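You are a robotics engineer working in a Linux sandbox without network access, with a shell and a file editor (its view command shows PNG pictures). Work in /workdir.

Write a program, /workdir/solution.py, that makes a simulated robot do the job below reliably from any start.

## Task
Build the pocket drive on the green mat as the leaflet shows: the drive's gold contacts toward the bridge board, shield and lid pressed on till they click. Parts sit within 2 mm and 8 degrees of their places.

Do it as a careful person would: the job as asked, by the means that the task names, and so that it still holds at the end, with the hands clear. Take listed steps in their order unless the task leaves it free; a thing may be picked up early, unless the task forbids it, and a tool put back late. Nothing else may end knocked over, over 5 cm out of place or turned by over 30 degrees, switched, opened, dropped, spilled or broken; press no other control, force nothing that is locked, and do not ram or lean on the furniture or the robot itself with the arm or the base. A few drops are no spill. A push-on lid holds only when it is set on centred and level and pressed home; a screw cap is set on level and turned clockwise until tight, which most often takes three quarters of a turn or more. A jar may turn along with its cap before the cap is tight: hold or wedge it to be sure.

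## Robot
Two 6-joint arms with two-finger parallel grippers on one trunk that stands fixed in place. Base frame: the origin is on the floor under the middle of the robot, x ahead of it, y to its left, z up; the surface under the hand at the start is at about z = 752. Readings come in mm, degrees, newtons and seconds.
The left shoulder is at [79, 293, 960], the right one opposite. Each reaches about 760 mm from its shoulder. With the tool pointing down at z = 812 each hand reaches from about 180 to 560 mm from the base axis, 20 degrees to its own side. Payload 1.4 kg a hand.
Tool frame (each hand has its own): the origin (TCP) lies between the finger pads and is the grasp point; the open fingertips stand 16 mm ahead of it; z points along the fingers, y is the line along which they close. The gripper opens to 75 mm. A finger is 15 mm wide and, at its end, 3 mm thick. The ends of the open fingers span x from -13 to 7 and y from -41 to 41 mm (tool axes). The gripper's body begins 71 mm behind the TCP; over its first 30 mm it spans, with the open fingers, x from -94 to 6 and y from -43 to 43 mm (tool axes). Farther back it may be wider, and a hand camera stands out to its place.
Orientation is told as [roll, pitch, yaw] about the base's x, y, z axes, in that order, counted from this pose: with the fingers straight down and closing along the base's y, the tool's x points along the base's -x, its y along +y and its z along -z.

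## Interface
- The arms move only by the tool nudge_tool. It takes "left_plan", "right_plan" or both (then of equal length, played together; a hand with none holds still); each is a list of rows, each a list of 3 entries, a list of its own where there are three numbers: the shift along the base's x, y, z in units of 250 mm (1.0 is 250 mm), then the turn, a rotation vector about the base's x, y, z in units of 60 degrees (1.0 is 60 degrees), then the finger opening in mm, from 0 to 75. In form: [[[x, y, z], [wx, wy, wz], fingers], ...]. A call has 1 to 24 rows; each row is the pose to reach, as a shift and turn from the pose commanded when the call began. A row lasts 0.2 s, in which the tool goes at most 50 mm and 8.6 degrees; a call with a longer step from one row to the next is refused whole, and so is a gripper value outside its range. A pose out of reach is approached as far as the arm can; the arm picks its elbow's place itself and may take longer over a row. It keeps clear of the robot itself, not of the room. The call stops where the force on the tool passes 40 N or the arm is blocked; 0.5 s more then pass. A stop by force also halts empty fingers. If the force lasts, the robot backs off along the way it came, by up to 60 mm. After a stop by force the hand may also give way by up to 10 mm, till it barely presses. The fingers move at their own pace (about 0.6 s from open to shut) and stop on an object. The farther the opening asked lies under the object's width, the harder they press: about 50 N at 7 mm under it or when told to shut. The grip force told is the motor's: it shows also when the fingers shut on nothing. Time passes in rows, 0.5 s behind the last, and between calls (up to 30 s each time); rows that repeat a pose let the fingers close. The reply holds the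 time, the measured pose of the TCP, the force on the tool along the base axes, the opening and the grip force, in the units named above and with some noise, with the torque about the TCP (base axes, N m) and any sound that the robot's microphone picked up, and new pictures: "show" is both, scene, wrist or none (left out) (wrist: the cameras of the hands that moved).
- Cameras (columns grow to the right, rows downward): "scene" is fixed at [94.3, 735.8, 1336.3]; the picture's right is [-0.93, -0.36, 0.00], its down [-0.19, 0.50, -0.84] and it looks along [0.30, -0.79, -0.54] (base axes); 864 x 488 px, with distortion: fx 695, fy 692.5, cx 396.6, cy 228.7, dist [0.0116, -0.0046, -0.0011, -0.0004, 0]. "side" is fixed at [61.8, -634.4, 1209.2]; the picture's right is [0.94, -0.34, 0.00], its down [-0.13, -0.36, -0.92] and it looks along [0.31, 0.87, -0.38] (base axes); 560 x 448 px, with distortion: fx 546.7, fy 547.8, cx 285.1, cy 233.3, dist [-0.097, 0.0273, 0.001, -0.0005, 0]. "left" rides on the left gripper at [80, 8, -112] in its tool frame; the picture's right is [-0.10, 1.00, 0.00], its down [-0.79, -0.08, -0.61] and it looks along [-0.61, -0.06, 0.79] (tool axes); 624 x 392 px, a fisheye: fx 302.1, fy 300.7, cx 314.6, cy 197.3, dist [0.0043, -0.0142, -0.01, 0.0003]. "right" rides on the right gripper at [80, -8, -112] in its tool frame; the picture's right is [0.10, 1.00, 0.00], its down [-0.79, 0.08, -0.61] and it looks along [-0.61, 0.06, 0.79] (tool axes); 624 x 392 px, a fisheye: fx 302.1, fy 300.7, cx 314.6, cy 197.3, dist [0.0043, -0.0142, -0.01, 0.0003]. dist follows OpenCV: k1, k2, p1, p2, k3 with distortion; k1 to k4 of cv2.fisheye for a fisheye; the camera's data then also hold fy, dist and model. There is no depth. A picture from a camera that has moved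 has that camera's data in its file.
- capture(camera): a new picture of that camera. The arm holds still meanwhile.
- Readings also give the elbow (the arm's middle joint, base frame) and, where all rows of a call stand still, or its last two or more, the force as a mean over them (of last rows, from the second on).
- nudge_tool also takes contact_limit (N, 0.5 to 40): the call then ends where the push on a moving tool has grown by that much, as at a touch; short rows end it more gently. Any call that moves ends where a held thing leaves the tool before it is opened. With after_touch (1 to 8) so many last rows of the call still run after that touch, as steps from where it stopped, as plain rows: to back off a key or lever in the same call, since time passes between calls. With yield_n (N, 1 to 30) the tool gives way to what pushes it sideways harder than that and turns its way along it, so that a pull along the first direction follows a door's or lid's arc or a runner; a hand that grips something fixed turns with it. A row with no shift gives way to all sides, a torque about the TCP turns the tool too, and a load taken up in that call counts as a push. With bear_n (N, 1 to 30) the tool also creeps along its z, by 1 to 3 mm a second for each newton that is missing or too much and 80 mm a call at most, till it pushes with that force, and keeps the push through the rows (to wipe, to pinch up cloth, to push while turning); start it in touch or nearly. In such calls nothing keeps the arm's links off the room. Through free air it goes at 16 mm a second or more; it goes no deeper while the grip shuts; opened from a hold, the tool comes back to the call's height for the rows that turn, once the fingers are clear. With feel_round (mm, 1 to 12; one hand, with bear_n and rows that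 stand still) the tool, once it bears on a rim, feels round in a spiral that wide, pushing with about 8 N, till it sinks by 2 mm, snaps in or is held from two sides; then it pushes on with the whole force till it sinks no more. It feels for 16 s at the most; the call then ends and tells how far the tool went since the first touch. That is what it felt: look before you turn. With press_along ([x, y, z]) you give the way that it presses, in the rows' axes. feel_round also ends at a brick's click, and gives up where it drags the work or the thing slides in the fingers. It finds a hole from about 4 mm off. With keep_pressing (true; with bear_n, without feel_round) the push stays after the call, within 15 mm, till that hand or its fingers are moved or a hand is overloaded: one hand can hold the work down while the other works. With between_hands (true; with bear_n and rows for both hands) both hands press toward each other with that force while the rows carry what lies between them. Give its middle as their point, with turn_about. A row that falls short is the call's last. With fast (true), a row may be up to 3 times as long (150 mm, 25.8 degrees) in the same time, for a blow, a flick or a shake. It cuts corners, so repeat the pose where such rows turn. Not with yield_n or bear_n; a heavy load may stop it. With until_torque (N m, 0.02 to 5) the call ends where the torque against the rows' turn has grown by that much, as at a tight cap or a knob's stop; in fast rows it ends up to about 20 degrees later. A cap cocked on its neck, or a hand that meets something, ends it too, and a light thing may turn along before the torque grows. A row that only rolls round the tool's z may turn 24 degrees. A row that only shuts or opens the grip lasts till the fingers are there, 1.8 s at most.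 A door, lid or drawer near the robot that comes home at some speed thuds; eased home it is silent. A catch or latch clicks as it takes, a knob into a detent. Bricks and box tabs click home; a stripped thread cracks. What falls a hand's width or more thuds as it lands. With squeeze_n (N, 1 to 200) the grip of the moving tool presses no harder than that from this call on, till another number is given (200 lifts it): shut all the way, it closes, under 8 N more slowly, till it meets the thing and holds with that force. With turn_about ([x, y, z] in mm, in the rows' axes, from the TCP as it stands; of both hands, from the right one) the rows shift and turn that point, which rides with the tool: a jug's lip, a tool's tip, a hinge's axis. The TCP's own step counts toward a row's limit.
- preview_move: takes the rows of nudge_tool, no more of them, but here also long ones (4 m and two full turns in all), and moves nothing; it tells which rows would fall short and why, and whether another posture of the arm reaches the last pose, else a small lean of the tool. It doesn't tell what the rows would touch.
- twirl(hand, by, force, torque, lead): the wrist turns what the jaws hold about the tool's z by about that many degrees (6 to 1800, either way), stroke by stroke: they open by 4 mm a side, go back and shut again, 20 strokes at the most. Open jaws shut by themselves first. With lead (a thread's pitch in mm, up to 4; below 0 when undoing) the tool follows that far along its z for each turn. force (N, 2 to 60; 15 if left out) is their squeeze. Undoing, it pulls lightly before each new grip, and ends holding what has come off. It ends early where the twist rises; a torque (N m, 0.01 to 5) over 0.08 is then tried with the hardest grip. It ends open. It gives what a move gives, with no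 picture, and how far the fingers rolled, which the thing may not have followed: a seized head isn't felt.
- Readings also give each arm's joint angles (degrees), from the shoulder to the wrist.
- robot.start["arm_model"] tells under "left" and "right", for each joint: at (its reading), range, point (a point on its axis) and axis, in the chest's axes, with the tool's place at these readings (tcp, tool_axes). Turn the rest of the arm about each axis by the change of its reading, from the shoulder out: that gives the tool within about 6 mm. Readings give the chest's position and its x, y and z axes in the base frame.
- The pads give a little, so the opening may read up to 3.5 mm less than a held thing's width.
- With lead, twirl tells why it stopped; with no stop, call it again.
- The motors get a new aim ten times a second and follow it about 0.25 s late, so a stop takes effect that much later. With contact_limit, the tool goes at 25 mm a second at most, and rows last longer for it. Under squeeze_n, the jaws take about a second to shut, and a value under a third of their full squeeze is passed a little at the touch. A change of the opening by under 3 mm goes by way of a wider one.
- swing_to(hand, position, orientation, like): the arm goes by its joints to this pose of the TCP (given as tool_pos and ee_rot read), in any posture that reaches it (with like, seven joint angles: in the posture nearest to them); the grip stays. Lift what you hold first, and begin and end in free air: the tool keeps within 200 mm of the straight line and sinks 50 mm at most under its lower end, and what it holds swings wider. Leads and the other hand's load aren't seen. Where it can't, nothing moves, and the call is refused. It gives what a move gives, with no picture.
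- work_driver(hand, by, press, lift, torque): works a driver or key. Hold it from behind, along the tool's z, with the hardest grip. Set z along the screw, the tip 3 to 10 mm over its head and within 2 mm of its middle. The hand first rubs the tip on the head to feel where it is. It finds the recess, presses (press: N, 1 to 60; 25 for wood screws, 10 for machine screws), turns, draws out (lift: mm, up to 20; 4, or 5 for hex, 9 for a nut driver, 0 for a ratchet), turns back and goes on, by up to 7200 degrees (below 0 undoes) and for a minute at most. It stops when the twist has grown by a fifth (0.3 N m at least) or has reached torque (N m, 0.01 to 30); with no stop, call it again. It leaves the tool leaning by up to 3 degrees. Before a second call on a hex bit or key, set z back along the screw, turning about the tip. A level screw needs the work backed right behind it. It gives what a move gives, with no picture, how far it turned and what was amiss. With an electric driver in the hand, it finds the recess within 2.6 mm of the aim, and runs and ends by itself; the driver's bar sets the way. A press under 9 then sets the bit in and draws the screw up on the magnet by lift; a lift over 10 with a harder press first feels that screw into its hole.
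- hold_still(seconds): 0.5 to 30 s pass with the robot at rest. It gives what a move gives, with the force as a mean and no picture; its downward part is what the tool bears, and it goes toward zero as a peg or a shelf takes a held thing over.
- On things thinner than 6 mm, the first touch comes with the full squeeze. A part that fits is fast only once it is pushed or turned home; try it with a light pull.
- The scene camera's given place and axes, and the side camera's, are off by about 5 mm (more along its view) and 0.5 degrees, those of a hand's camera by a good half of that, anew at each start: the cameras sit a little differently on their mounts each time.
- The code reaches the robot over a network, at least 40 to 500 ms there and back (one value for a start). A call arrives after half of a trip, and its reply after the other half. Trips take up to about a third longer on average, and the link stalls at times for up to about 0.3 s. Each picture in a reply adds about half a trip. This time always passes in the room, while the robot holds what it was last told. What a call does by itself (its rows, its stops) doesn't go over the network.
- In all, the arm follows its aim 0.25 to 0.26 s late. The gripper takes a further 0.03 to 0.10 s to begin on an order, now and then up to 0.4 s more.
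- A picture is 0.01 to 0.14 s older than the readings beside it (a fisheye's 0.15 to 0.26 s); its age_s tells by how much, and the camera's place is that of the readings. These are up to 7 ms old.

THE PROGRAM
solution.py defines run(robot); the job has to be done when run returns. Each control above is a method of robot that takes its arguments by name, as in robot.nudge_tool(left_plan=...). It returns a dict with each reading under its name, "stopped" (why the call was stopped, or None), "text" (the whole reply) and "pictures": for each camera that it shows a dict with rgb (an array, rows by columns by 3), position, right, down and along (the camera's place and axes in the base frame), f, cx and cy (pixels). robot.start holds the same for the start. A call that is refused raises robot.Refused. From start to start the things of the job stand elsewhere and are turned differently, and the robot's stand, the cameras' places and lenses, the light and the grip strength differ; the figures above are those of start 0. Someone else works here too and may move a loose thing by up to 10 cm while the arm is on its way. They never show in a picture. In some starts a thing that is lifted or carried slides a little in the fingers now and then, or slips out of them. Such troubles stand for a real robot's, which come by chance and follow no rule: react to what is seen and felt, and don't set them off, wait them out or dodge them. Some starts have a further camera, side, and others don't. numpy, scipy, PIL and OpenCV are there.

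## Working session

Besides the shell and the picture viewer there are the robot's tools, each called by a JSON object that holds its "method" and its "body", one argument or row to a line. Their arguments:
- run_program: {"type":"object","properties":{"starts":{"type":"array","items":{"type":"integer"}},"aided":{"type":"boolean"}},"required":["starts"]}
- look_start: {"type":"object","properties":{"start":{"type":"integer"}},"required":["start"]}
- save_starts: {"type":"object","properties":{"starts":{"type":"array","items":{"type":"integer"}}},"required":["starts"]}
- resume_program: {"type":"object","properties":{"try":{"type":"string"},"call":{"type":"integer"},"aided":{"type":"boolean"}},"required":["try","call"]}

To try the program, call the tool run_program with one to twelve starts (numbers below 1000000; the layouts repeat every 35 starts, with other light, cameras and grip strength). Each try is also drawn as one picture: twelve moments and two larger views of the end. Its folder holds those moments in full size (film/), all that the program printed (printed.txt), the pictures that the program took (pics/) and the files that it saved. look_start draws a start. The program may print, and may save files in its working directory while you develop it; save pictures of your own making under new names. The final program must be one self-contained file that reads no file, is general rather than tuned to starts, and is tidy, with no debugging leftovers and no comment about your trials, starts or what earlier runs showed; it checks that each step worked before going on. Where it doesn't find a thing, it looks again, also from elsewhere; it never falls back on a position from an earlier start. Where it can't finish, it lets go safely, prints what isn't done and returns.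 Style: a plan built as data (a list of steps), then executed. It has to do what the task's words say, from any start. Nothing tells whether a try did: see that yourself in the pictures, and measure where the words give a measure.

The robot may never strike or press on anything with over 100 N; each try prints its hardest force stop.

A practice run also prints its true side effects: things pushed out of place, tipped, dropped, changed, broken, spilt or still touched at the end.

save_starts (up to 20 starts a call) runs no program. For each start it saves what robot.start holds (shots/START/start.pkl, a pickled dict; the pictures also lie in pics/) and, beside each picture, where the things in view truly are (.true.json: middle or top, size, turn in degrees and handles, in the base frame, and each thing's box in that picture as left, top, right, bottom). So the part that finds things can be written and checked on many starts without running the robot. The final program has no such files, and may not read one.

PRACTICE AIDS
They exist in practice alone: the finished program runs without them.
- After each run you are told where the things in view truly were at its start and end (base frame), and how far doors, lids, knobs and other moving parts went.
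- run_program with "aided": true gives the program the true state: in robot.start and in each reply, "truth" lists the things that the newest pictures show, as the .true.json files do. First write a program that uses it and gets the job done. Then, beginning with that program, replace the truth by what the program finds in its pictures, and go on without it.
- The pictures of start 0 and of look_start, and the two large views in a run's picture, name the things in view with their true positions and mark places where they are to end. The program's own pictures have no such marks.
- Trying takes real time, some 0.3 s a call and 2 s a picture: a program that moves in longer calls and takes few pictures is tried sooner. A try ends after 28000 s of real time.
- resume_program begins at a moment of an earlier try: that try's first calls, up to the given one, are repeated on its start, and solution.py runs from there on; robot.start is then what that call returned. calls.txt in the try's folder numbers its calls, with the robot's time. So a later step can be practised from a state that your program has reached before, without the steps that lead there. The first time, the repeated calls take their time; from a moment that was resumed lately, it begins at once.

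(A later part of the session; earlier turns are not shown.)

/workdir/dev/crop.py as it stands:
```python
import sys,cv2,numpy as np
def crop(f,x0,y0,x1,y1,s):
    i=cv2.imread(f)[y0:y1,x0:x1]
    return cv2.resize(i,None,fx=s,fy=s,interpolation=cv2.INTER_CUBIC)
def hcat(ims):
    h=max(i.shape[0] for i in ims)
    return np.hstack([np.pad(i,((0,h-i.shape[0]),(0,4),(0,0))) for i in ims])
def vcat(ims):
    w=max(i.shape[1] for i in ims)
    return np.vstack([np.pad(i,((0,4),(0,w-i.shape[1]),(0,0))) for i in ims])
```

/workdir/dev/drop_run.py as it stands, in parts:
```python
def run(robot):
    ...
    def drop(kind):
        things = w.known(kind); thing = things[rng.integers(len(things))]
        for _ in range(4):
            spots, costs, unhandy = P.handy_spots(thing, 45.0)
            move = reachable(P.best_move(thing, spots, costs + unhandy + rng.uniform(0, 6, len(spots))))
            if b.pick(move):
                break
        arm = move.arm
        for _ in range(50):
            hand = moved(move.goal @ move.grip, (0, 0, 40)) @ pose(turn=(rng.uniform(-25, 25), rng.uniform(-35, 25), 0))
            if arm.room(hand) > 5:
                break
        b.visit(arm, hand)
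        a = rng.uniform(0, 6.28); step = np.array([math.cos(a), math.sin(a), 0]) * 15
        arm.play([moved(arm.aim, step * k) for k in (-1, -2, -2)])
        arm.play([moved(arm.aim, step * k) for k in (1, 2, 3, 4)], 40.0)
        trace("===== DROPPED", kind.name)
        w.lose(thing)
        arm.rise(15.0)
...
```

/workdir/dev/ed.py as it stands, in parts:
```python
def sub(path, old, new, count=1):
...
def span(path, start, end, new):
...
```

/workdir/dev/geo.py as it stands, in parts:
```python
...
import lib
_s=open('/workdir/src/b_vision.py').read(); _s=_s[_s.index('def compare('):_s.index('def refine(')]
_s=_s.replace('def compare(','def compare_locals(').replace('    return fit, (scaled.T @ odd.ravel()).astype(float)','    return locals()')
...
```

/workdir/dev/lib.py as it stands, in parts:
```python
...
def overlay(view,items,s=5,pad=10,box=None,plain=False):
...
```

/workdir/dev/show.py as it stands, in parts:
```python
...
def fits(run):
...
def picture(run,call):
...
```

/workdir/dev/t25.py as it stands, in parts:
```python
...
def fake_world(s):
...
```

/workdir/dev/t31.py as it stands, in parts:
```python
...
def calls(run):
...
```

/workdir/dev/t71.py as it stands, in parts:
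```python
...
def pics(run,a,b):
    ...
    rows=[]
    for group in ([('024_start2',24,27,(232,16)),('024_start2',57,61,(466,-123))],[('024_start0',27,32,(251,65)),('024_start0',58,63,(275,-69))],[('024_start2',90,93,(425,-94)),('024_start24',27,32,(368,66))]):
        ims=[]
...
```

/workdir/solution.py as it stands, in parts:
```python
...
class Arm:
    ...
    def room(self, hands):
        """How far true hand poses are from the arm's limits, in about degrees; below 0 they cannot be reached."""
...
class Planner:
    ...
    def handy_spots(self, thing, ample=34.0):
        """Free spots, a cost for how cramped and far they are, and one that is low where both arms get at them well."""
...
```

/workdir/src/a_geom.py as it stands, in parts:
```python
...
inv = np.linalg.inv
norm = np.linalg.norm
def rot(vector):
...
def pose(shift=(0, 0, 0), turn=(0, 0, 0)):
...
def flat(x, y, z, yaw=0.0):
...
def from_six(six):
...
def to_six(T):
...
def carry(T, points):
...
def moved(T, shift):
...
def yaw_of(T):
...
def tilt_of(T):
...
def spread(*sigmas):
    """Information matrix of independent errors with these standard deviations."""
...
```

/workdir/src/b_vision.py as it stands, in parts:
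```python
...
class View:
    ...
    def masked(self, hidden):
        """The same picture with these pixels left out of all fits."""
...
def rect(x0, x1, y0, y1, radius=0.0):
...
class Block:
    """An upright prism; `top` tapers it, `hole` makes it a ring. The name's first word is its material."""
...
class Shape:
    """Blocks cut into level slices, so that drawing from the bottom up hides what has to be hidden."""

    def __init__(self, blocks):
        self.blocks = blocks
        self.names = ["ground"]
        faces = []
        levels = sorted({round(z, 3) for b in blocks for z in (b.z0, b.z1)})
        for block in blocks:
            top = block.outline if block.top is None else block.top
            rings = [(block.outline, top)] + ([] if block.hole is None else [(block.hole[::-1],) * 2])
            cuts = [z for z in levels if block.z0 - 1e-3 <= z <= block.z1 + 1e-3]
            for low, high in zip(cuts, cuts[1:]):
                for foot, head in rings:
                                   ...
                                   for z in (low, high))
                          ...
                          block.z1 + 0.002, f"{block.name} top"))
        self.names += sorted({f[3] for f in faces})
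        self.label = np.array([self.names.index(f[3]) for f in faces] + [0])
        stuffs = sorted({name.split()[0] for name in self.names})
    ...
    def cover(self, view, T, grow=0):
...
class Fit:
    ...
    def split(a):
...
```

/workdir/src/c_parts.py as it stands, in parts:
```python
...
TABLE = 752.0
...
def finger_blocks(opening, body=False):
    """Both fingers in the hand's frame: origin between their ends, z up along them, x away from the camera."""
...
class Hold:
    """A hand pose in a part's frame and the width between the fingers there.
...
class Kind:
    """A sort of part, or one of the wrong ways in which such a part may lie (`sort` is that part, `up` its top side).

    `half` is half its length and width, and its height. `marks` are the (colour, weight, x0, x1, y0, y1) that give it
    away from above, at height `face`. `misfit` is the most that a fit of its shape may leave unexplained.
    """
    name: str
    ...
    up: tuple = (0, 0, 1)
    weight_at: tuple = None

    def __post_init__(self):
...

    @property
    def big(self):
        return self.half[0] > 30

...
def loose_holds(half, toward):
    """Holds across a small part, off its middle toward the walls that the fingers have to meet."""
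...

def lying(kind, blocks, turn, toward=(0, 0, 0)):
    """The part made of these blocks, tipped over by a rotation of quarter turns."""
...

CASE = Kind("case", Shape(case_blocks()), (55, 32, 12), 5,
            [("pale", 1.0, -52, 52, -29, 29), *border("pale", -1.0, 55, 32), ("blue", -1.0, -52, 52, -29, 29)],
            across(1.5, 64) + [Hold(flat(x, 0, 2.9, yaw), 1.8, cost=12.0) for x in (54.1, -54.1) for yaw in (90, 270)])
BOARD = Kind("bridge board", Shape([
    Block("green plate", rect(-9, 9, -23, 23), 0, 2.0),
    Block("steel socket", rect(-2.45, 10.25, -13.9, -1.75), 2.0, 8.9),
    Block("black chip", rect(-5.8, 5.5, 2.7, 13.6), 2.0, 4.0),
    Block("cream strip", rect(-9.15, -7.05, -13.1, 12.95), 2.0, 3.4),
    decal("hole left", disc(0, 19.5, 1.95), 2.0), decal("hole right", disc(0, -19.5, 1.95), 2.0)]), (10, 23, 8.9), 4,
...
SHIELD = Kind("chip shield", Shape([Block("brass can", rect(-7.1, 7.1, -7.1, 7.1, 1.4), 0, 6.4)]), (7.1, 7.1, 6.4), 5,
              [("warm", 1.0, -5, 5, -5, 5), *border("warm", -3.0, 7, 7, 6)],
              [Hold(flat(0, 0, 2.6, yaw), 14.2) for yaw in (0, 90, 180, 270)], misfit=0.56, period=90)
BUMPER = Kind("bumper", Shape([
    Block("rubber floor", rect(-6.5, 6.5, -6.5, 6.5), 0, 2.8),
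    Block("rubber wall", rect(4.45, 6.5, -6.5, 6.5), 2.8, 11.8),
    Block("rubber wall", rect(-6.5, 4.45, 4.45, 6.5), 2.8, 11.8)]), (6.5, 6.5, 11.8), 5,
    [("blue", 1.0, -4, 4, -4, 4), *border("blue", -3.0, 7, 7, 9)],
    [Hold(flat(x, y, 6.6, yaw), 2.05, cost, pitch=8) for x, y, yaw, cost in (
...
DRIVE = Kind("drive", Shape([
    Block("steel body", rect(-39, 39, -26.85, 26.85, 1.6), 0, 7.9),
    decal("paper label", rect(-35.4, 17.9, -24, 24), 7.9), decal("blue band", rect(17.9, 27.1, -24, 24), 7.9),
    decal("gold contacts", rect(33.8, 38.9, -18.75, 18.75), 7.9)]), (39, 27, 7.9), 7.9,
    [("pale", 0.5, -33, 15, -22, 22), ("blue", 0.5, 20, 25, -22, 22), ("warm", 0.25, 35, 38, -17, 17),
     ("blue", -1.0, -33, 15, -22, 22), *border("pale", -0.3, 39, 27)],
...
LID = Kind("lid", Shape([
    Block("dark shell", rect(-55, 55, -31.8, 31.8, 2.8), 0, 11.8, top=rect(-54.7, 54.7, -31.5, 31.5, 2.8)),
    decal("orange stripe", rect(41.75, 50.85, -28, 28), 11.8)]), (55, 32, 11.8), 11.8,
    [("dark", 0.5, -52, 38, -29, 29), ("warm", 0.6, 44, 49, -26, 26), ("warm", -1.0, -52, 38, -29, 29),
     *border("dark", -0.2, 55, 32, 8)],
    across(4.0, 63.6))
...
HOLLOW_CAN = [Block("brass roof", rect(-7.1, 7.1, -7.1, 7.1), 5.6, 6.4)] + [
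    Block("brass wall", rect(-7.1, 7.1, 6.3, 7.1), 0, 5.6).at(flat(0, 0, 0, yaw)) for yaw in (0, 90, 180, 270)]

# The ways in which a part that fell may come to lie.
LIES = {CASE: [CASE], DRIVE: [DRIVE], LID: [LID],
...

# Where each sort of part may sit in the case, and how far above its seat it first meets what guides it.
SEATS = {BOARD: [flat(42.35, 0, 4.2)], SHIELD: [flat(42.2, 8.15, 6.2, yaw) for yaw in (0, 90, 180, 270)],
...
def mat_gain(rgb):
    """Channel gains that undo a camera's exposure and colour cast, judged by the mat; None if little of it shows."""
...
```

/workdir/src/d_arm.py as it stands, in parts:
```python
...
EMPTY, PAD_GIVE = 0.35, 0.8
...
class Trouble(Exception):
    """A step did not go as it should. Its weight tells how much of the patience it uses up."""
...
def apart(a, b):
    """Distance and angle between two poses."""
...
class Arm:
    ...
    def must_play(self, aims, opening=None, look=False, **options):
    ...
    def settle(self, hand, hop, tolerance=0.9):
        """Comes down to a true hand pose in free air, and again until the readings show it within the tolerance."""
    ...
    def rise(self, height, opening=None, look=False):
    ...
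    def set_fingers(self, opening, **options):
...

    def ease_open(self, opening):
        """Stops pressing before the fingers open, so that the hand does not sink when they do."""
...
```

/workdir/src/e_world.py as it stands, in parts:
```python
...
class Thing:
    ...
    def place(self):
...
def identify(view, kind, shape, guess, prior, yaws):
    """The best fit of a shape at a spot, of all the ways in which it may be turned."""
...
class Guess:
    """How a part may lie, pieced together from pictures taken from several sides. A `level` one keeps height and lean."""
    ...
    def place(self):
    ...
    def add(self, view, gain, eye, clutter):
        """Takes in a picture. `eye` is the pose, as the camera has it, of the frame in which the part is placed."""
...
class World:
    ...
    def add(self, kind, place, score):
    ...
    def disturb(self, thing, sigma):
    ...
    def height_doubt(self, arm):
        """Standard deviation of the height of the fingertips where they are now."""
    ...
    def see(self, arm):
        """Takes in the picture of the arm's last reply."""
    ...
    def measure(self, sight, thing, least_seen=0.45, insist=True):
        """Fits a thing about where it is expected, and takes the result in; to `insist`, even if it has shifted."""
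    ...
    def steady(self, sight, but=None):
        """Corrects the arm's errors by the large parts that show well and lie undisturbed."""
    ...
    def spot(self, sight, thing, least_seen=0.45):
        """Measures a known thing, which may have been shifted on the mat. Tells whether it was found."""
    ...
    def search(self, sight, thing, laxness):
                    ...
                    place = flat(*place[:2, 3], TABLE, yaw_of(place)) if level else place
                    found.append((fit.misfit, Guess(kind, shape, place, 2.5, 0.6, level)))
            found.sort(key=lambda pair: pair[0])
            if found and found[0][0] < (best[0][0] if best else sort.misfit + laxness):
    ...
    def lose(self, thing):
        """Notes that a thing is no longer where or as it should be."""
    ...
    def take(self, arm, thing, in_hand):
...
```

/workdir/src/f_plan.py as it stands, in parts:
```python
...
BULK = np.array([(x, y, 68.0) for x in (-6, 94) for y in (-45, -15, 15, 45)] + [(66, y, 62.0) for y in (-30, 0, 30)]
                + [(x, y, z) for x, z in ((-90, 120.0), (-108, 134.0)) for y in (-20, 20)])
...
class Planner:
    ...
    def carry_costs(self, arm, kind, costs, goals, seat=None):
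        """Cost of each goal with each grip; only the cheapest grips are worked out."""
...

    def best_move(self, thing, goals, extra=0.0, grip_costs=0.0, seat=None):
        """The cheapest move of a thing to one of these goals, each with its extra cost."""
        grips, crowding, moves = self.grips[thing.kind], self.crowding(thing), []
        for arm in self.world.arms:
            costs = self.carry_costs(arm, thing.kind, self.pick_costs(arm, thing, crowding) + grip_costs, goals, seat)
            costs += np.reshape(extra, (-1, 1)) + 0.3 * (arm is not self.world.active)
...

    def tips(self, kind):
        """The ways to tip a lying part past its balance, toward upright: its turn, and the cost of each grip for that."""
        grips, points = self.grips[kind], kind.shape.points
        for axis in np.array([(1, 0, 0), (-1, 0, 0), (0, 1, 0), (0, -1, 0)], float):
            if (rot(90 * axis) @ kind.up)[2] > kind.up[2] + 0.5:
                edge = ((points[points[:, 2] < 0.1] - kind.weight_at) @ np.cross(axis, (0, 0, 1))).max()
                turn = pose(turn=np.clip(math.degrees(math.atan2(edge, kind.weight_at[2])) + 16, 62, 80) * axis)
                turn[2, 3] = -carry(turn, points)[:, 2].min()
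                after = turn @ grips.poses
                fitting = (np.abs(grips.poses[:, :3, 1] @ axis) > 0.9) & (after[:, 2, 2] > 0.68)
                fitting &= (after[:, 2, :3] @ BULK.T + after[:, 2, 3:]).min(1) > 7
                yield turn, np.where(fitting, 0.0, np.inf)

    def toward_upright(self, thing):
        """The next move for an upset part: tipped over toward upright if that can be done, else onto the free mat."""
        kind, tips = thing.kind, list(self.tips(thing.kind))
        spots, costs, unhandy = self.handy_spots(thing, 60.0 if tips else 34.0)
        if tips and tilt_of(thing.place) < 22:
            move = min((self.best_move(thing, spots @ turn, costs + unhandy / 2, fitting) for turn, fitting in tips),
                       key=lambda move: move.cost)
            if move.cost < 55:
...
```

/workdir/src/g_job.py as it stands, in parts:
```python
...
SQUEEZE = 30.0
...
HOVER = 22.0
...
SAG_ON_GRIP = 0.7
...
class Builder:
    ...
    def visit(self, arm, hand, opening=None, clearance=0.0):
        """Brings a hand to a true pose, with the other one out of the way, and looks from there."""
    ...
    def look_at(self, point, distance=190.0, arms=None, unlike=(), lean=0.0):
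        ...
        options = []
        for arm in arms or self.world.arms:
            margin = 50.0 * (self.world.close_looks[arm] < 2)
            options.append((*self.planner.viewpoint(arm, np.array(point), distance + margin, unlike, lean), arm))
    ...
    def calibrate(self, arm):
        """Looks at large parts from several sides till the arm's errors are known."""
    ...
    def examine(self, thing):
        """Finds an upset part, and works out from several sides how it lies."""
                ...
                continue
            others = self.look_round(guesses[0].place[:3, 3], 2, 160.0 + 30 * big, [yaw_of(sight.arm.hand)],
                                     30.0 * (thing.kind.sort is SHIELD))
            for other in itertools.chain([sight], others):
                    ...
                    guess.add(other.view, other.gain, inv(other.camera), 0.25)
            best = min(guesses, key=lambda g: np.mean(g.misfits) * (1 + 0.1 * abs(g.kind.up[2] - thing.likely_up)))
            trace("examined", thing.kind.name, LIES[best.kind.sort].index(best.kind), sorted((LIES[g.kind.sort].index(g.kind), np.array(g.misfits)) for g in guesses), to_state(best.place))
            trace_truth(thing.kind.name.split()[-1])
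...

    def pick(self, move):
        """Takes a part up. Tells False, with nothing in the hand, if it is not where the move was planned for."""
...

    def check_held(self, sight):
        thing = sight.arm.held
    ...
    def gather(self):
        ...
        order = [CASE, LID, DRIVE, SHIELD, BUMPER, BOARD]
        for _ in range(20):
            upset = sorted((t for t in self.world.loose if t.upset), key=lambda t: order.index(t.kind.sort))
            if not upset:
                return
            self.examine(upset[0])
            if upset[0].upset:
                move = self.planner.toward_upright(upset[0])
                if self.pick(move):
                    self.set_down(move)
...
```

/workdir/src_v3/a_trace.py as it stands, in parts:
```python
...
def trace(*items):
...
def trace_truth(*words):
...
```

View /workdir/view/s1.png

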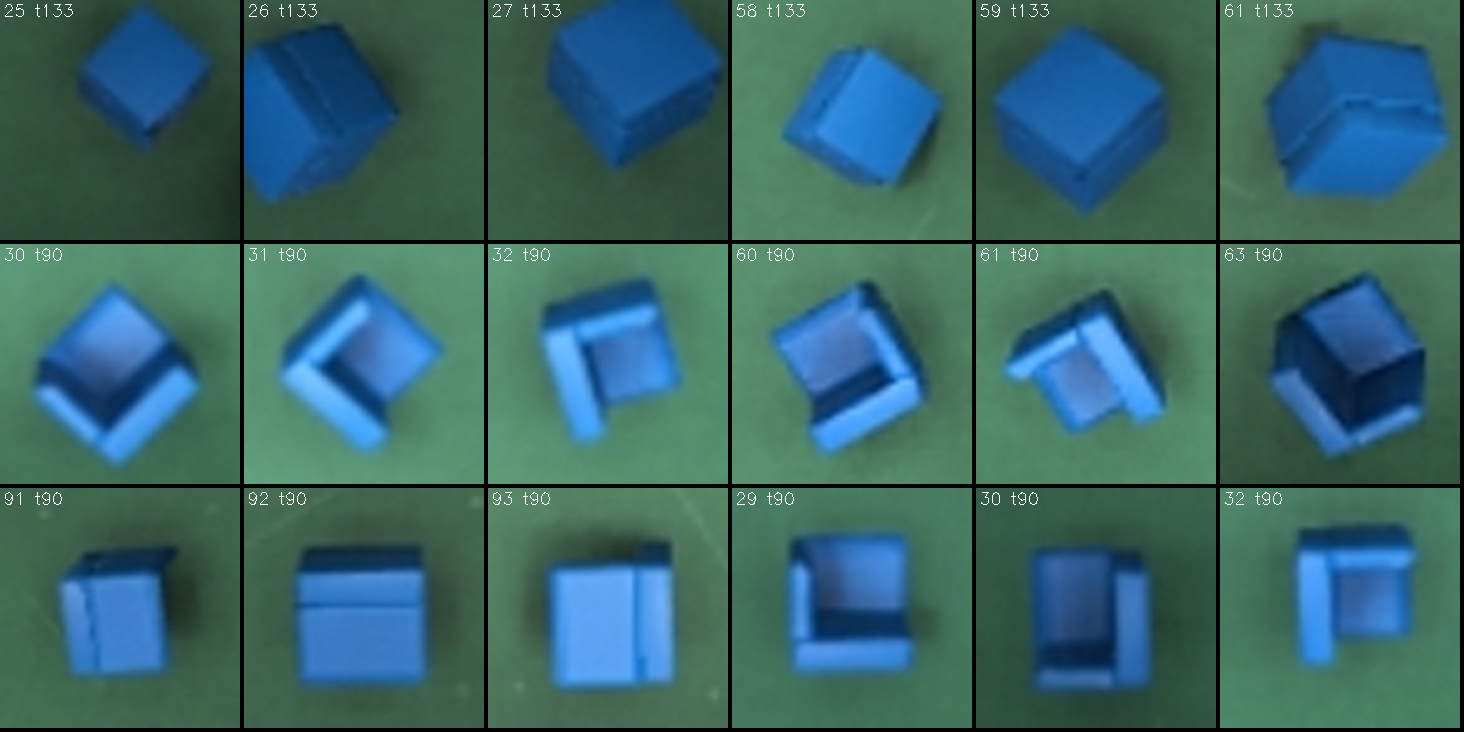

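```bash
cd /workdir/dev && cat ed.py && cat > e1.py <<'EOF'
from ed import *
sub('b_vision.py','''    """Blocks cut into level slices, so that drawing from the bottom up hides what has to be hidden."""

    def __init__(self, blocks):''','''    """Blocks cut into level slices, so that drawing from the bottom up hides what has to be hidden.

    `stance` may lean the whole.
    """

    def __init__(self, blocks, stance=pose()):''')
sub('b_vision.py','''        self.names += sorted({f[3] for f in faces})
''','''        faces = [([carry(stance, loop) for loop in f[0]], stance[:3, :3] @ f[1], *f[2:]) for f in faces]
        self.names += sorted({f[3] for f in faces})
''')
sub('c_parts.py','''    away from above, at height `face`. `misfit` is the most that a fit of its shape may leave unexplained.
''','''    away from above, at height `face`. `misfit` is the most that a fit of its shape may leave unexplained. `turns` are
    the rotations that tip it past its balance, toward upright.
''')
sub('c_parts.py','''    weight_at: tuple = None
''','''    turns: list = ()
''')
sub('c_parts.py','return self.half[0] > 30','return bool(self.half[0] > 30)')
span('c_parts.py','def lying(','CASE = Kind','''def lying(kind, blocks, turn, walls=(0, 0, 0)):
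    """The part made of these blocks, tipped over by a rotation of quarter turns. `walls` tells where it is closed then."""
    R = rot(turn).round()
    boxes = [np.sort(np.array([(*b.outline.min(0), b.z0), (*b.outline.max(0), b.z1)]) @ R.T, 0) for b in blocks]
    low, high = np.min(boxes, (0, 1)), np.max(boxes, (0, 1))
    boxes = np.array(boxes) - (*(low + high)[:2] / 2, low[2])
    shape = Shape([Block(b.name, rect(*box[:, 0], *box[:, 1]), *box[:, 2]) for b, box in zip(blocks, boxes)])
    half, weight_at = tuple((high - low) / (2, 2, 1)), np.average(boxes.mean(1), 0, np.ptp(boxes, axis=1).prod(1))
    turns = []
    for way in np.array([(1, 0, 0), (-1, 0, 0), (0, 1, 0), (0, -1, 0)]):
        if -way @ R[:, 2] > R[2, 2] and way @ walls >= 0:
            edge = ((shape.points[shape.points[:, 2] < 0.1] - weight_at) @ way).max()
            turns.append(np.clip(math.degrees(math.atan2(edge, weight_at[2])) + 16, 62, 80) * np.cross((0, 0, 1), way))
    return Kind(kind.name, shape, half, kind.face, kind.marks, loose_holds(half, walls), kind.misfit,
                sort=kind, up=tuple(R[:, 2]), turns=turns)


def on_three_corners(roof, lean=48.0):
    """A bumper that has toppled from lying roof up, and stands on its free corners like a pyramid."""
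    stance = pose(turn=(0, -lean, 0)) @ flat(0, 0, -roof.half[2] / 2, -45)
    heights = carry(stance, roof.shape.points)[:, 2]
    holds = [Hold(flat(0, 0, 2.3, yaw), 17.8, cost=2.0, firm=False, pitch=32.0, sink=0.5) for yaw in range(0, 360, 60)]
    return dataclasses.replace(roof, shape=Shape(roof.shape.blocks, moved(stance, (0, 0, -heights.min()))), holds=holds,
                               half=(9.0, 9.0, np.ptp(heights)), up=tuple(stance[:3, :3] @ roof.up),
                               turns=[rot((0, 0, yaw)) @ (0, lean, 0) for yaw in (0, 120, 240)])


''')
span('c_parts.py','# The ways in which a part that fell','# Where each sort of part may sit','''# A bumper looks much the same on its floor and on either wall; on a wall it is narrower along its x or its y.
OPEN_BUMPERS = [BUMPER] + [lying(BUMPER, BUMPER.shape.blocks, np.array([1, 1, -1]) * angle / math.sqrt(3), (1, 1, 0))
                           for angle in (120, -120)]
ROOFED_BUMPER = lying(BUMPER, BUMPER.shape.blocks, np.array([1, 1, 0]) * 180 / math.sqrt(2), (1, 1, 0))
# The ways in which a part that fell may come to lie.
LIES = {CASE: [CASE], DRIVE: [DRIVE], LID: [LID],
        BOARD: [BOARD] + [lying(BOARD, BOARD.shape.blocks[:4], (0, angle, 0)) for angle in (90, 180)],
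        SHIELD: [SHIELD] + [lying(SHIELD, HOLLOW_CAN, (0, angle, 0)) for angle in (90, 180)],
        BUMPER: OPEN_BUMPERS + [ROOFED_BUMPER, on_three_corners(ROOFED_BUMPER)]}

''')
span('f_plan.py','    def tips(self, kind):','    def toward_upright','''    def tips(self, kind):
        """The poses in which a lying part is set down to fall toward upright, and the cost of each grip for that."""
        grips = self.grips[kind]
        for vector in kind.turns:
            turn = pose(turn=vector)
            turn[2, 3] = -carry(turn, kind.shape.points)[:, 2].min()
            after = turn @ grips.poses
            fitting = (np.abs(grips.poses[:, :3, 1] @ vector) > 0.9 * norm(vector)) & (after[:, 2, 2] > 0.68)
            fitting &= (after[:, 2, :3] @ BULK.T + after[:, 2, 3:]).min(1) > 7
            yield turn, np.where(fitting, 0.0, np.inf)

    def crosswise(self, thing):
        """Two moves of one arm that take a bumper across its x and across its y; none if that cannot be done well."""
        grips = self.grips[thing.kind]
        costs = [np.where((np.abs(grips.poses[:, axis, 1]) > 0.9) & (grips.widths > 10), 0.0, np.inf) for axis in (0, 1)]
        pairs = [[self.best_move(thing, thing.place[None], 0.0, cost, arms=[arm]) for cost in costs] for arm in self.world.arms]
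        best = min(pairs, key=lambda pair: sum(move.cost for move in pair))
        return best if max(move.cost for move in best) < 20 else []

''')
sub('f_plan.py','def best_move(self, thing, goals, extra=0.0, grip_costs=0.0, seat=None):','def best_move(self, thing, goals, extra=0.0, grip_costs=0.0, seat=None, arms=None):')
sub('f_plan.py','''        for arm in self.world.arms:
            costs = self.carry_costs(arm, thing.kind, self.pick_costs''','''        for arm in arms or self.world.arms:
            costs = self.carry_costs(arm, thing.kind, self.pick_costs''')
EOF
python e1.py && cat > t72.py <<'EOF'
from t25 import *
w=fake_world(14); P=Planner(w)
for sort,kinds in LIES.items():
    for i,k in enumerate(kinds[1:],1):
        tips=list(P.tips(k))
        print(sort.name,i,np.array(k.up),np.array(k.half),[(to_six(t)[2:].round(1).tolist(),int(np.isfinite(c).sum())) for t,c in tips])
for k in LIES[BUMPER][:4]: print([(b.outline.min(0).tolist(),b.outline.max(0).tolist(),float(b.z0),float(b.z1)) for b in k.shape.blocks])
EOF
python t72.py
```

```text
def sub(path, old, new, count=1):
    path='/workdir/src/'+path
    s=open(path).read()
    assert s.count(old)>=1, (path, old)
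    assert count!=1 or s.count(old)==1, (path, old, s.count(old))
    open(path,'w').write(s.replace(old,new))
def span(path, start, end, new):
    path='/workdir/src/'+path
    s=open(path).read()
    assert s.count(start)==1, (path,start,s.count(start))
    a=s.index(start); b=s.index(end,a+1) if end else len(s)
    open(path,'w').write(s[:a]+new+s[b:])
bridge board 1 [1. 0. 0.] [ 4.45 23.   19.4 ] [([3.3, 0.0, -62.0, 0.0], 6)]
bridge board 2 [ 0.  0. -1.] [ 9.7 23.   8.9] [([6.0, 0.0, 62.0, 0.0], 6), ([9.2, 0.0, -72.0, 0.0], 3), ([17.1, -62.0, 0.0, 0.0], 7), ([21.2, 78.6, 0.0, 0.0], 2)]
chip shield 1 [1. 0. 0.] [ 3.2  7.1 14.2] [([2.8, 0.0, -62.0, 0.0], 6)]
chip shield 2 [ 0.  0. -1.] [7.1 7.1 6.4] [([7.0, 0.0, 80.0, 0.0], 1), ([7.0, 0.0, -80.0, 0.0], 1), ([7.0, -80.0, 0.0, 0.0], 1), ([7.0, 80.0, 0.0, 0.0], 1)]
bumper 1 [-0. -1. -0.] [ 6.5  5.9 13. ] [([5.2, -62.0, 0.0, 0.0], 6)]
bumper 2 [-1. -0. -0.] [ 5.9  6.5 13. ] [([5.2, 0.0, 62.0, 0.0], 6)]
bumper 3 [ 0. -0. -1.] [ 6.5  6.5 11.8] [([5.7, 0.0, 62.0, 0.0], 6), ([5.7, -62.0, 0.0, 0.0], 6)]
bumper 4 [ 0.74  0.   -0.67] [ 9.   9.  15.8] [([2.5, 0.0, 48.0, 0.0], 7), ([3.7, -41.6, -24.0, 0.0], 7), ([3.7, 41.6, -24.0, 0.0], 7)]
[([-6.5, -6.5], [6.5, 6.5], 0.0, 2.8), ([4.45, -6.5], [6.5, 6.5], 2.8, 11.8), ([-6.5, 4.45], [4.45, 6.5], 2.8, 11.8)]
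[([-6.5, 3.1000000000000005], [6.5, 5.9], 0.0, 13.0), ([-6.5, -5.9], [6.5, 3.1000000000000005], 0.0, 2.05), ([4.45, -5.9], [6.5, 3.1000000000000005], 2.05, 13.0)]
[([3.1000000000000005, -6.5], [5.9, 6.5], 0.0, 13.0), ([-5.9, 4.45], [3.1000000000000005, 6.5], 0.0, 13.0), ([-5.9, -6.5], [3.1000000000000005, 4.45], 0.0, 2.05)]
[([-6.5, -6.5], [6.5, 6.5], 9.0, 11.8), ([-6.5, 4.45], [6.5, 6.5], 0.0, 9.0), ([4.45, -6.5], [6.5, 4.45], 0.0, 9.0)]
```

```bash
cd /workdir/dev && cat > e2.py <<'EOF'
from ed import *
span('g_job.py','    def pick(self, move):','    def check_held','''    def approach(self, move):
        """Brings the open hand over a part. Tells False if the part is not where the move was planned for."""
        world, arm, thing = self.world, move.arm, move.thing
        trace("move", arm.name, thing.kind.name, to_six(move.pick), to_six(move.goal), move.cost, move.seat is not None)
        if world.close_looks[arm] < 4:
            self.calibrate(arm)
            return False
        planned = thing.place
        sight = self.visit(arm, planned @ move.pick @ flat(0, 0, HOVER), 75.0)
        hover = arm.hand
        world.steady(sight, thing)
        if thing.upset:
            world.measure(sight, thing, 0.3)
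        elif not world.spot(sight, thing, 0.3):
            world.lose(thing)
            raise Trouble(f"the {thing.kind.name} is not where it was")
        distance, angle = apart(planned, thing.place)
        trace("pick", thing.kind.name, to_six(thing.place), "moved", distance, angle, "doubt", world.height_doubt(arm))
        trace_truth(thing.kind.name.split()[-1])
        if distance > 8 or angle > 10 or apart(hover, arm.hand)[0] > 5:
            return False
        arm.set_fingers(move.opening)
        return True

    def close_on(self, move, hand):
        """Comes down round a part with the fingers open, and grips it."""
        arm, thing = move.arm, move.thing
        try:
            arm.settle(moved(hand, (0, 0, SAG_ON_GRIP)), thing.kind.half[2] + 4.0)
            arm.set_fingers(0.0, squeeze_n=SQUEEZE)
            trace("gripped", to_six(inv(hand) @ arm.hand), arm.width, move.width)
            if arm.width < EMPTY or abs(arm.width + PAD_GIVE - move.width) > (6.0 if thing.upset else 1.5):
                raise Trouble(f"the fingers did not close on the {thing.kind.name} as they should")
        except Trouble:
            thing.failed_holds.append(move.hold)
            self.world.lose(thing)
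            raise
        thing.failed_holds = []

    def grasp(self, move, place, grip):
        """Grips a part and lifts it a little."""
        world, arm, thing = self.world, move.arm, move.thing
        thing.move = move
        self.close_on(move, place @ grip)
        world.take(arm, thing, inv(grip @ from_six(to_six(inv(place @ grip) @ arm.hand) * (1, 0, 1, 0, 1, 0))))
        arm.rise(14.0, look=True)
        self.check_held(world.see(arm))

    def pick(self, move):
        """Takes a part up. Tells False, with nothing in the hand, if the move has to be planned anew."""
        ready = self.approach(move)
        if ready:
            self.grasp(move, move.thing.place, move.pick)
        return ready

    def gauge(self, thing):
        """Tells by its two widths whether a bumper stands on its floor or on a wall, if it stands free on the mat."""
        thing.kind, thing.upset, widths = BUMPER, True, []
        if thing.place[2, 3] > TABLE + 1 or tilt_of(thing.place) > 1:
            return
        for move in self.planner.crosswise(thing):
            if not self.approach(move):
                return
            self.close_on(move, thing.place @ move.pick)
            widths.append(move.arm.mean_width())
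            move.arm.ease_open(move.opening)
            move.arm.rise(18.0)
            self.world.disturb(thing, 1.5)
        if widths and abs(np.mean(widths) + PAD_GIVE - 12.7) < 1.2:
            difference = 1.3 * (widths[0] - widths[1])
            thing.kind = min(OPEN_BUMPERS, key=lambda kind: abs(2 * (kind.half[0] - kind.half[1]) - difference))
            thing.upset = thing.kind is not BUMPER
        trace("gauged", widths, OPEN_BUMPERS.index(thing.kind))

''')
sub('g_job.py','''            self.examine(upset[0])
            if upset[0].upset:''','''            self.examine(upset[0])
            if upset[0].kind in OPEN_BUMPERS:
                self.gauge(upset[0])
            if upset[0].upset:''')
sub('g_job.py','for _ in range(20):\n            upset','for _ in range(24):\n            upset')
sub('d_arm.py','''    def ease_open(self''','''    def mean_width(self, readings=4):
        widths = []
        for _ in range(readings):
            self.must_play([self.aim])
            widths.append(self.width)
        return np.mean(widths)

    def ease_open(self''')
EOF
python e2.py; cat show.py | head -40
```

```text
from lib import *
def fits(run):
    out=[]
    with open(f'/workdir/runs/{run}/fits.pkl','rb') as f:
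        while True:
            try: out.append(pickle.load(f))
            except EOFError: return out
def picture(run,call):
    fs=sorted(f for f in glob.glob(f'/workdir/runs/{run}/pics/*.png') if not os.path.basename(f).startswith('000'))
    fs.sort(key=lambda f:int(os.path.basename(f).split('_')[0]))
    calls=sorted({f['call'] for f in fits(run)}|{int(l.split()[0]) for l in open(f'/workdir/runs/{run}/trace.txt') if ' PIC' in l})
    if not os.environ.get('BACK'): calls=sorted({int(l.split()[0]) for l in open(f'/workdir/runs/{run}/trace.txt') if ' PIC' in l}); return loadpic(fs[calls.index(call)])
    return loadpic(fs[calls.index(call)-len(calls)])
def shape_of(f): return Shape([Block(*b) for b in f['blocks']])
if __name__=='__main__':
    run=sys.argv[1]; F=fits(run); ims=[]; s=int(os.environ.get('S',3)); box=eval(os.environ.get('BOX','(170,20,460,250)')); cols=int(os.environ.get('C',2))
    for a in sys.argv[2:]:
        plain=a.endswith('p'); c=int(a.rstrip('p')); fs=[f for f in F if f['call']==c]
        v=picture(run,c)
        items=[(shape_of(f),f['T']) for f in fs if f['T'] is not None]
        im=overlay(v,items or [(BUMPER.shape,flat(0,0,100))],s,box=box,plain=plain or not items); cv2.putText(im,a,(5,22),0,.8,(0,255,255),2); ims.append(im)
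    cv2.imwrite('/workdir/view/s1.png',vcat([hcat(ims[i:i+cols]) for i in range(0,len(ims),cols)]))
```

```bash
cd /workdir/dev && cat > t73.py <<'EOF'
from t71 import *
def views_of(run,ns):
    C=calls(run); F=fits(run); out=[]
    for n in ns:
        c=C[n]; f=[f for f in F if f['arm']==c['arm'] and f['call']<=n+3][-1]; v=picture(run,n)
        cam=next((g['camera'] for g in F[::-1] if g['call']==n),c['hand']@inv(f['tips']))
        m=Shape(finger_blocks(75,body=True)).cover(v,f['tips'],2); m[275:]=True
        out.append((v.masked(m),cam,mat_gain(v.rgb)))
    return out
def trace(*a): pass
import lib; lib.trace=trace
def exam(run,ns,xy,sort=BUMPER,show=None):
    V=views_of(run,ns); v,cam,gain=V[0]; out=[]; ims=[]
    for kind in LIES[sort]:
        fit=identify(v,kind,kind.shape,inv(cam)@flat(*xy,TABLE),spread(8,8,.01,.01,.01,20),range(0,kind.period,30))
        if fit is None: continue
        p=cam@fit.T
        for q in ((0,90,180,270) if kind is ROOFED_BUMPER else (0,)):
            g=Guess(kind,kind.shape,flat(*p[:2,3],TABLE,yaw_of(p)+q),2.5,0.6,True)
            for w,c,ga in V: g.add(w,ga,inv(c),0.25)
            out.append((np.mean(g.misfits),LIES[sort].index(kind),np.round(g.misfits,2).tolist(),round(yaw_of(g.place)),g))
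    out.sort(key=lambda o:o[0]); print(run,ns,[(round(float(o[0]),2),*o[1:4]) for o in out[:5]])
    g=out[0][4]
    return hcat([cv2.resize(overlay(w,[(g.shape,inv(c)@g.place)],5),(240,240)) for w,c,_ in V])
if __name__=='__main__':
    ims=[exam(r,pics(r,a,b)[-3:],xy) for r,a,b,xy in [('024_start2',24,27,(232,16)),('024_start2',57,61,(466,-123)),('024_start0',27,32,(251,65)),('024_start0',58,63,(275,-69)),('024_start2',90,93,(425,-94)),('024_start24',27,32,(368,66))]]
    cv2.imwrite('/workdir/view/s1.png',vcat([hcat(ims[i:i+2]) for i in (0,2,4)]))
EOF
python t73.py
```

```text
024_start2 [25, 26, 27] [(0.24, 4, [0.18, 0.28, 0.24], 54), (0.37, 0, [0.29, 0.48, 0.35], -85), (0.41, 1, [0.32, 0.56, 0.36], 10), (0.43, 3, [0.33, 0.54, 0.41], -177), (0.46, 3, [0.35, 0.53, 0.51], 93)]
024_start2 [58, 59, 61] [(0.29, 4, [0.29, 0.25, 0.33], -21), (0.44, 0, [0.3, 0.32, 0.71], -65), (0.45, 1, [0.4, 0.35, 0.6], -158), (0.46, 2, [0.33, 0.38, 0.66], 26), (0.48, 3, [0.37, 0.38, 0.69], 115)]
024_start0 [30, 31, 32] [(0.36, 1, [0.43, 0.34, 0.3], -108), (0.37, 0, [0.46, 0.36, 0.28], -108), (0.47, 3, [0.63, 0.39, 0.39], 162), (0.49, 3, [0.66, 0.41, 0.4], -108), (0.55, 2, [0.61, 0.48, 0.55], -17)]
024_start0 [60, 61, 63] [(0.32, 2, [0.31, 0.26, 0.37], 81), (0.4, 0, [0.4, 0.31, 0.48], 80), (0.54, 3, [0.42, 0.47, 0.72], 171), (0.55, 1, [0.54, 0.51, 0.59], -9), (0.68, 3, [0.6, 0.76, 0.68], -101)]
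024_start2 [91, 92, 93] [(0.31, 3, [0.28, 0.29, 0.35], 156), (0.31, 3, [0.23, 0.37, 0.34], 66), (0.32, 3, [0.35, 0.29, 0.31], -113), (0.32, 3, [0.28, 0.37, 0.31], -23), (0.5, 0, [0.51, 0.5, 0.48], 66)]
024_start24 [29, 30, 32] [(0.37, 1, [0.42, 0.38, 0.3], -123), (0.43, 0, [0.47, 0.42, 0.38], -123), (0.56, 2, [0.56, 0.58, 0.53], -33), (0.59, 3, [0.62, 0.61, 0.54], 147), (0.62, 3, [0.62, 0.53, 0.72], 57)]
```

View /workdir/view/s1.png

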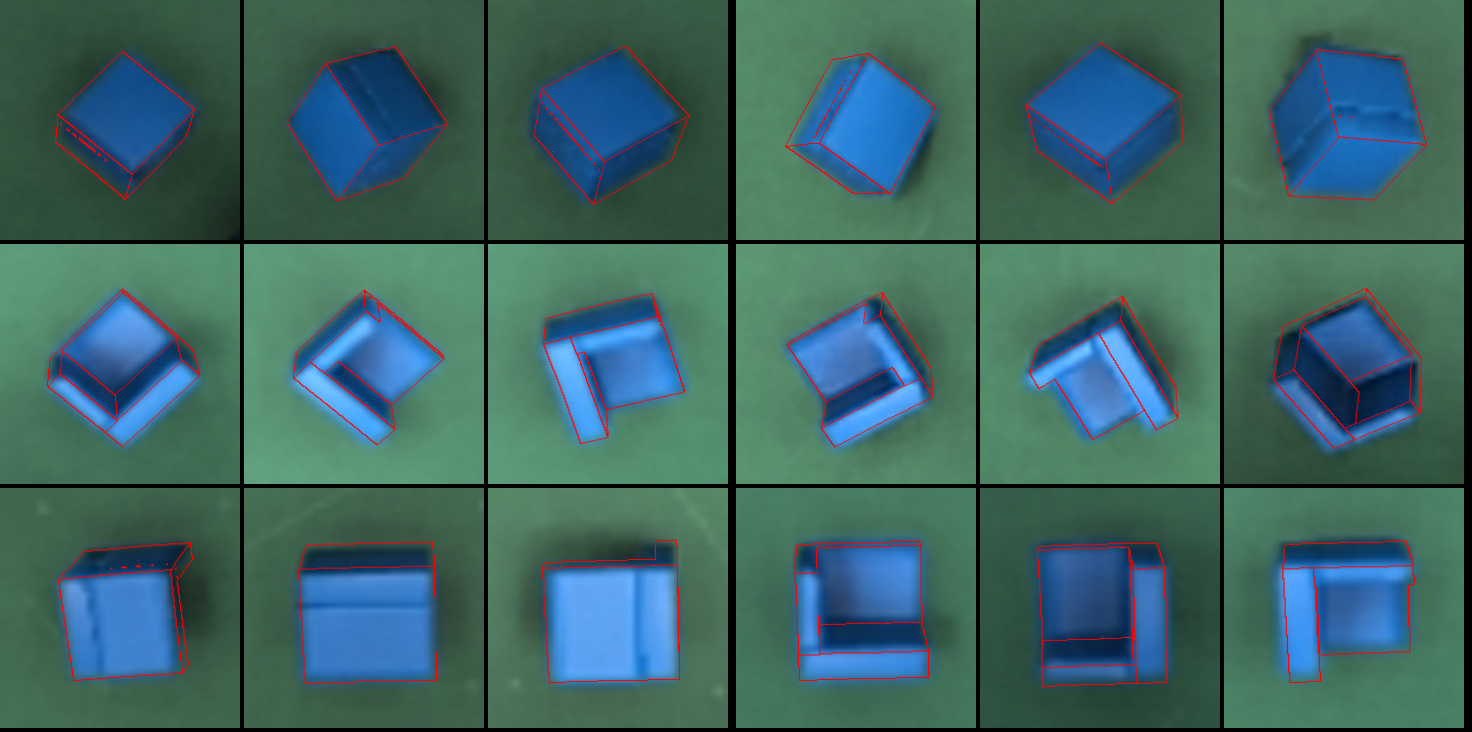

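```bash
cd /workdir/dev && cat > e3.py <<'EOF'
from ed import *
sub('c_parts.py','''    shape = Shape([Block(b.name, rect(*box[:, 0], *box[:, 1]), *box[:, 2]) for b, box in zip(blocks, boxes)])
''','''    shape = Shape([Block(f"{b.name.split()[0]} {box[1, 2]:.0f}", rect(*box[:, 0], *box[:, 1]), *box[:, 2])
                   for b, box in zip(blocks, boxes)])
''')
sub('e_world.py','''                    found.append((fit.misfit, Guess(kind, shape, place, 2.5, 0.6, level)))
''','''                    found += [(fit.misfit, Guess(kind, shape, place @ flat(0, 0, 0, yaw), 2.5, 0.6, level))
                              for yaw in range(0, 360, 90 if kind is ROOFED_BUMPER else 360)]
''')
sub('g_job.py','''2, 160.0 + 30 * big, [yaw_of(sight.arm.hand)],
                                     30.0 * (thing.kind.sort is SHIELD))''','''2, 160.0 + 30 * big, [yaw_of(sight.arm.hand)], 30.0 * (not big))''')
sub('g_job.py','''            best = min(guesses, key=lambda g: np.mean(g.misfits) * (1 + 0.1 * abs(g.kind.up[2] - thing.likely_up)))
''','''            doubt = 0.1 * (thing.kind.sort is SHIELD)
            best = min(guesses, key=lambda g: np.mean(g.misfits) * (1 + doubt * abs(g.kind.up[2] - thing.likely_up)))
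''')
sub('g_job.py','sorted((LIES[g.kind.sort].index(g.kind), np.array(g.misfits)) for g in guesses)','[(LIES[g.kind.sort].index(g.kind), np.array(g.misfits)) for g in sorted(guesses, key=lambda g: np.mean(g.misfits))[:4]]')
EOF
python e3.py; python t73.py | cut -c1-150; python - <<'EOF'
s=open('drop_run.py').read()
s=s.replace("P.handy_spots(thing, 45.0)\n","P.handy_spots(thing, 70.0)\n")
s=s.replace("pose(turn=(rng.uniform(-25, 25), rng.uniform(-35, 25), 0))","pose(turn=(rng.uniform(-25, 25), rng.uniform(-35, 25), 0) if kind is BUMPER else (rng.choice((-40, 40)), rng.uniform(-45, 25), 0))")
s=s.replace("if arm.room(hand) > 5:","if arm.room(hand) > 5 and carry(hand, BULK)[:, 2].min() > TABLE + 45:")
s=s.replace("* 15\n","* 12\n")
open('drop_run.py','w').write(s)
EOF
cd .. && cat > dev/mkdrop.sh <<'EOF'
#!/bin/sh
cd /workdir && cat src/[a-z]_*.py > solution.py && echo "DROPS = [$1]" >> solution.py && cat dev/drop_run.py >> solution.py && python -c "import ast;ast.parse(open('solution.py').read())"
EOF
chmod +x dev/mkdrop.sh; dev/mkdrop.sh "SHIELD, BUMPER, SHIELD, BUMPER, BOARD, BUMPER, SHIELD"
```

```text
024_start2 [25, 26, 27] [(0.24, 4, [0.18, 0.28, 0.24], 54), (0.36, 1, [0.25, 0.5, 0.34], 9), (0.37, 0, [0.29, 0.48, 0.35], -85), (0.43, 3, [0.33, 0.54
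024_start2 [58, 59, 61] [(0.29, 4, [0.29, 0.25, 0.33], -21), (0.43, 2, [0.34, 0.38, 0.58], 27), (0.44, 0, [0.3, 0.32, 0.71], -65), (0.46, 1, [0.41, 0.
024_start0 [30, 31, 32] [(0.26, 1, [0.29, 0.25, 0.24], -108), (0.37, 0, [0.46, 0.36, 0.28], -108), (0.47, 3, [0.63, 0.39, 0.39], 162), (0.49, 3, [0.66
024_start0 [60, 61, 63] [(0.27, 2, [0.26, 0.23, 0.32], 81), (0.4, 0, [0.4, 0.31, 0.48], 80), (0.5, 1, [0.57, 0.37, 0.56], 80), (0.54, 3, [0.42, 0.47, 
024_start2 [91, 92, 93] [(0.31, 3, [0.28, 0.29, 0.35], 156), (0.31, 3, [0.23, 0.37, 0.34], 66), (0.32, 3, [0.35, 0.29, 0.31], -113), (0.32, 3, [0.28, 
024_start24 [29, 30, 32] [(0.32, 1, [0.4, 0.31, 0.25], -123), (0.43, 0, [0.47, 0.42, 0.38], -123), (0.53, 2, [0.65, 0.49, 0.44], -121), (0.59, 3, [0.6
```

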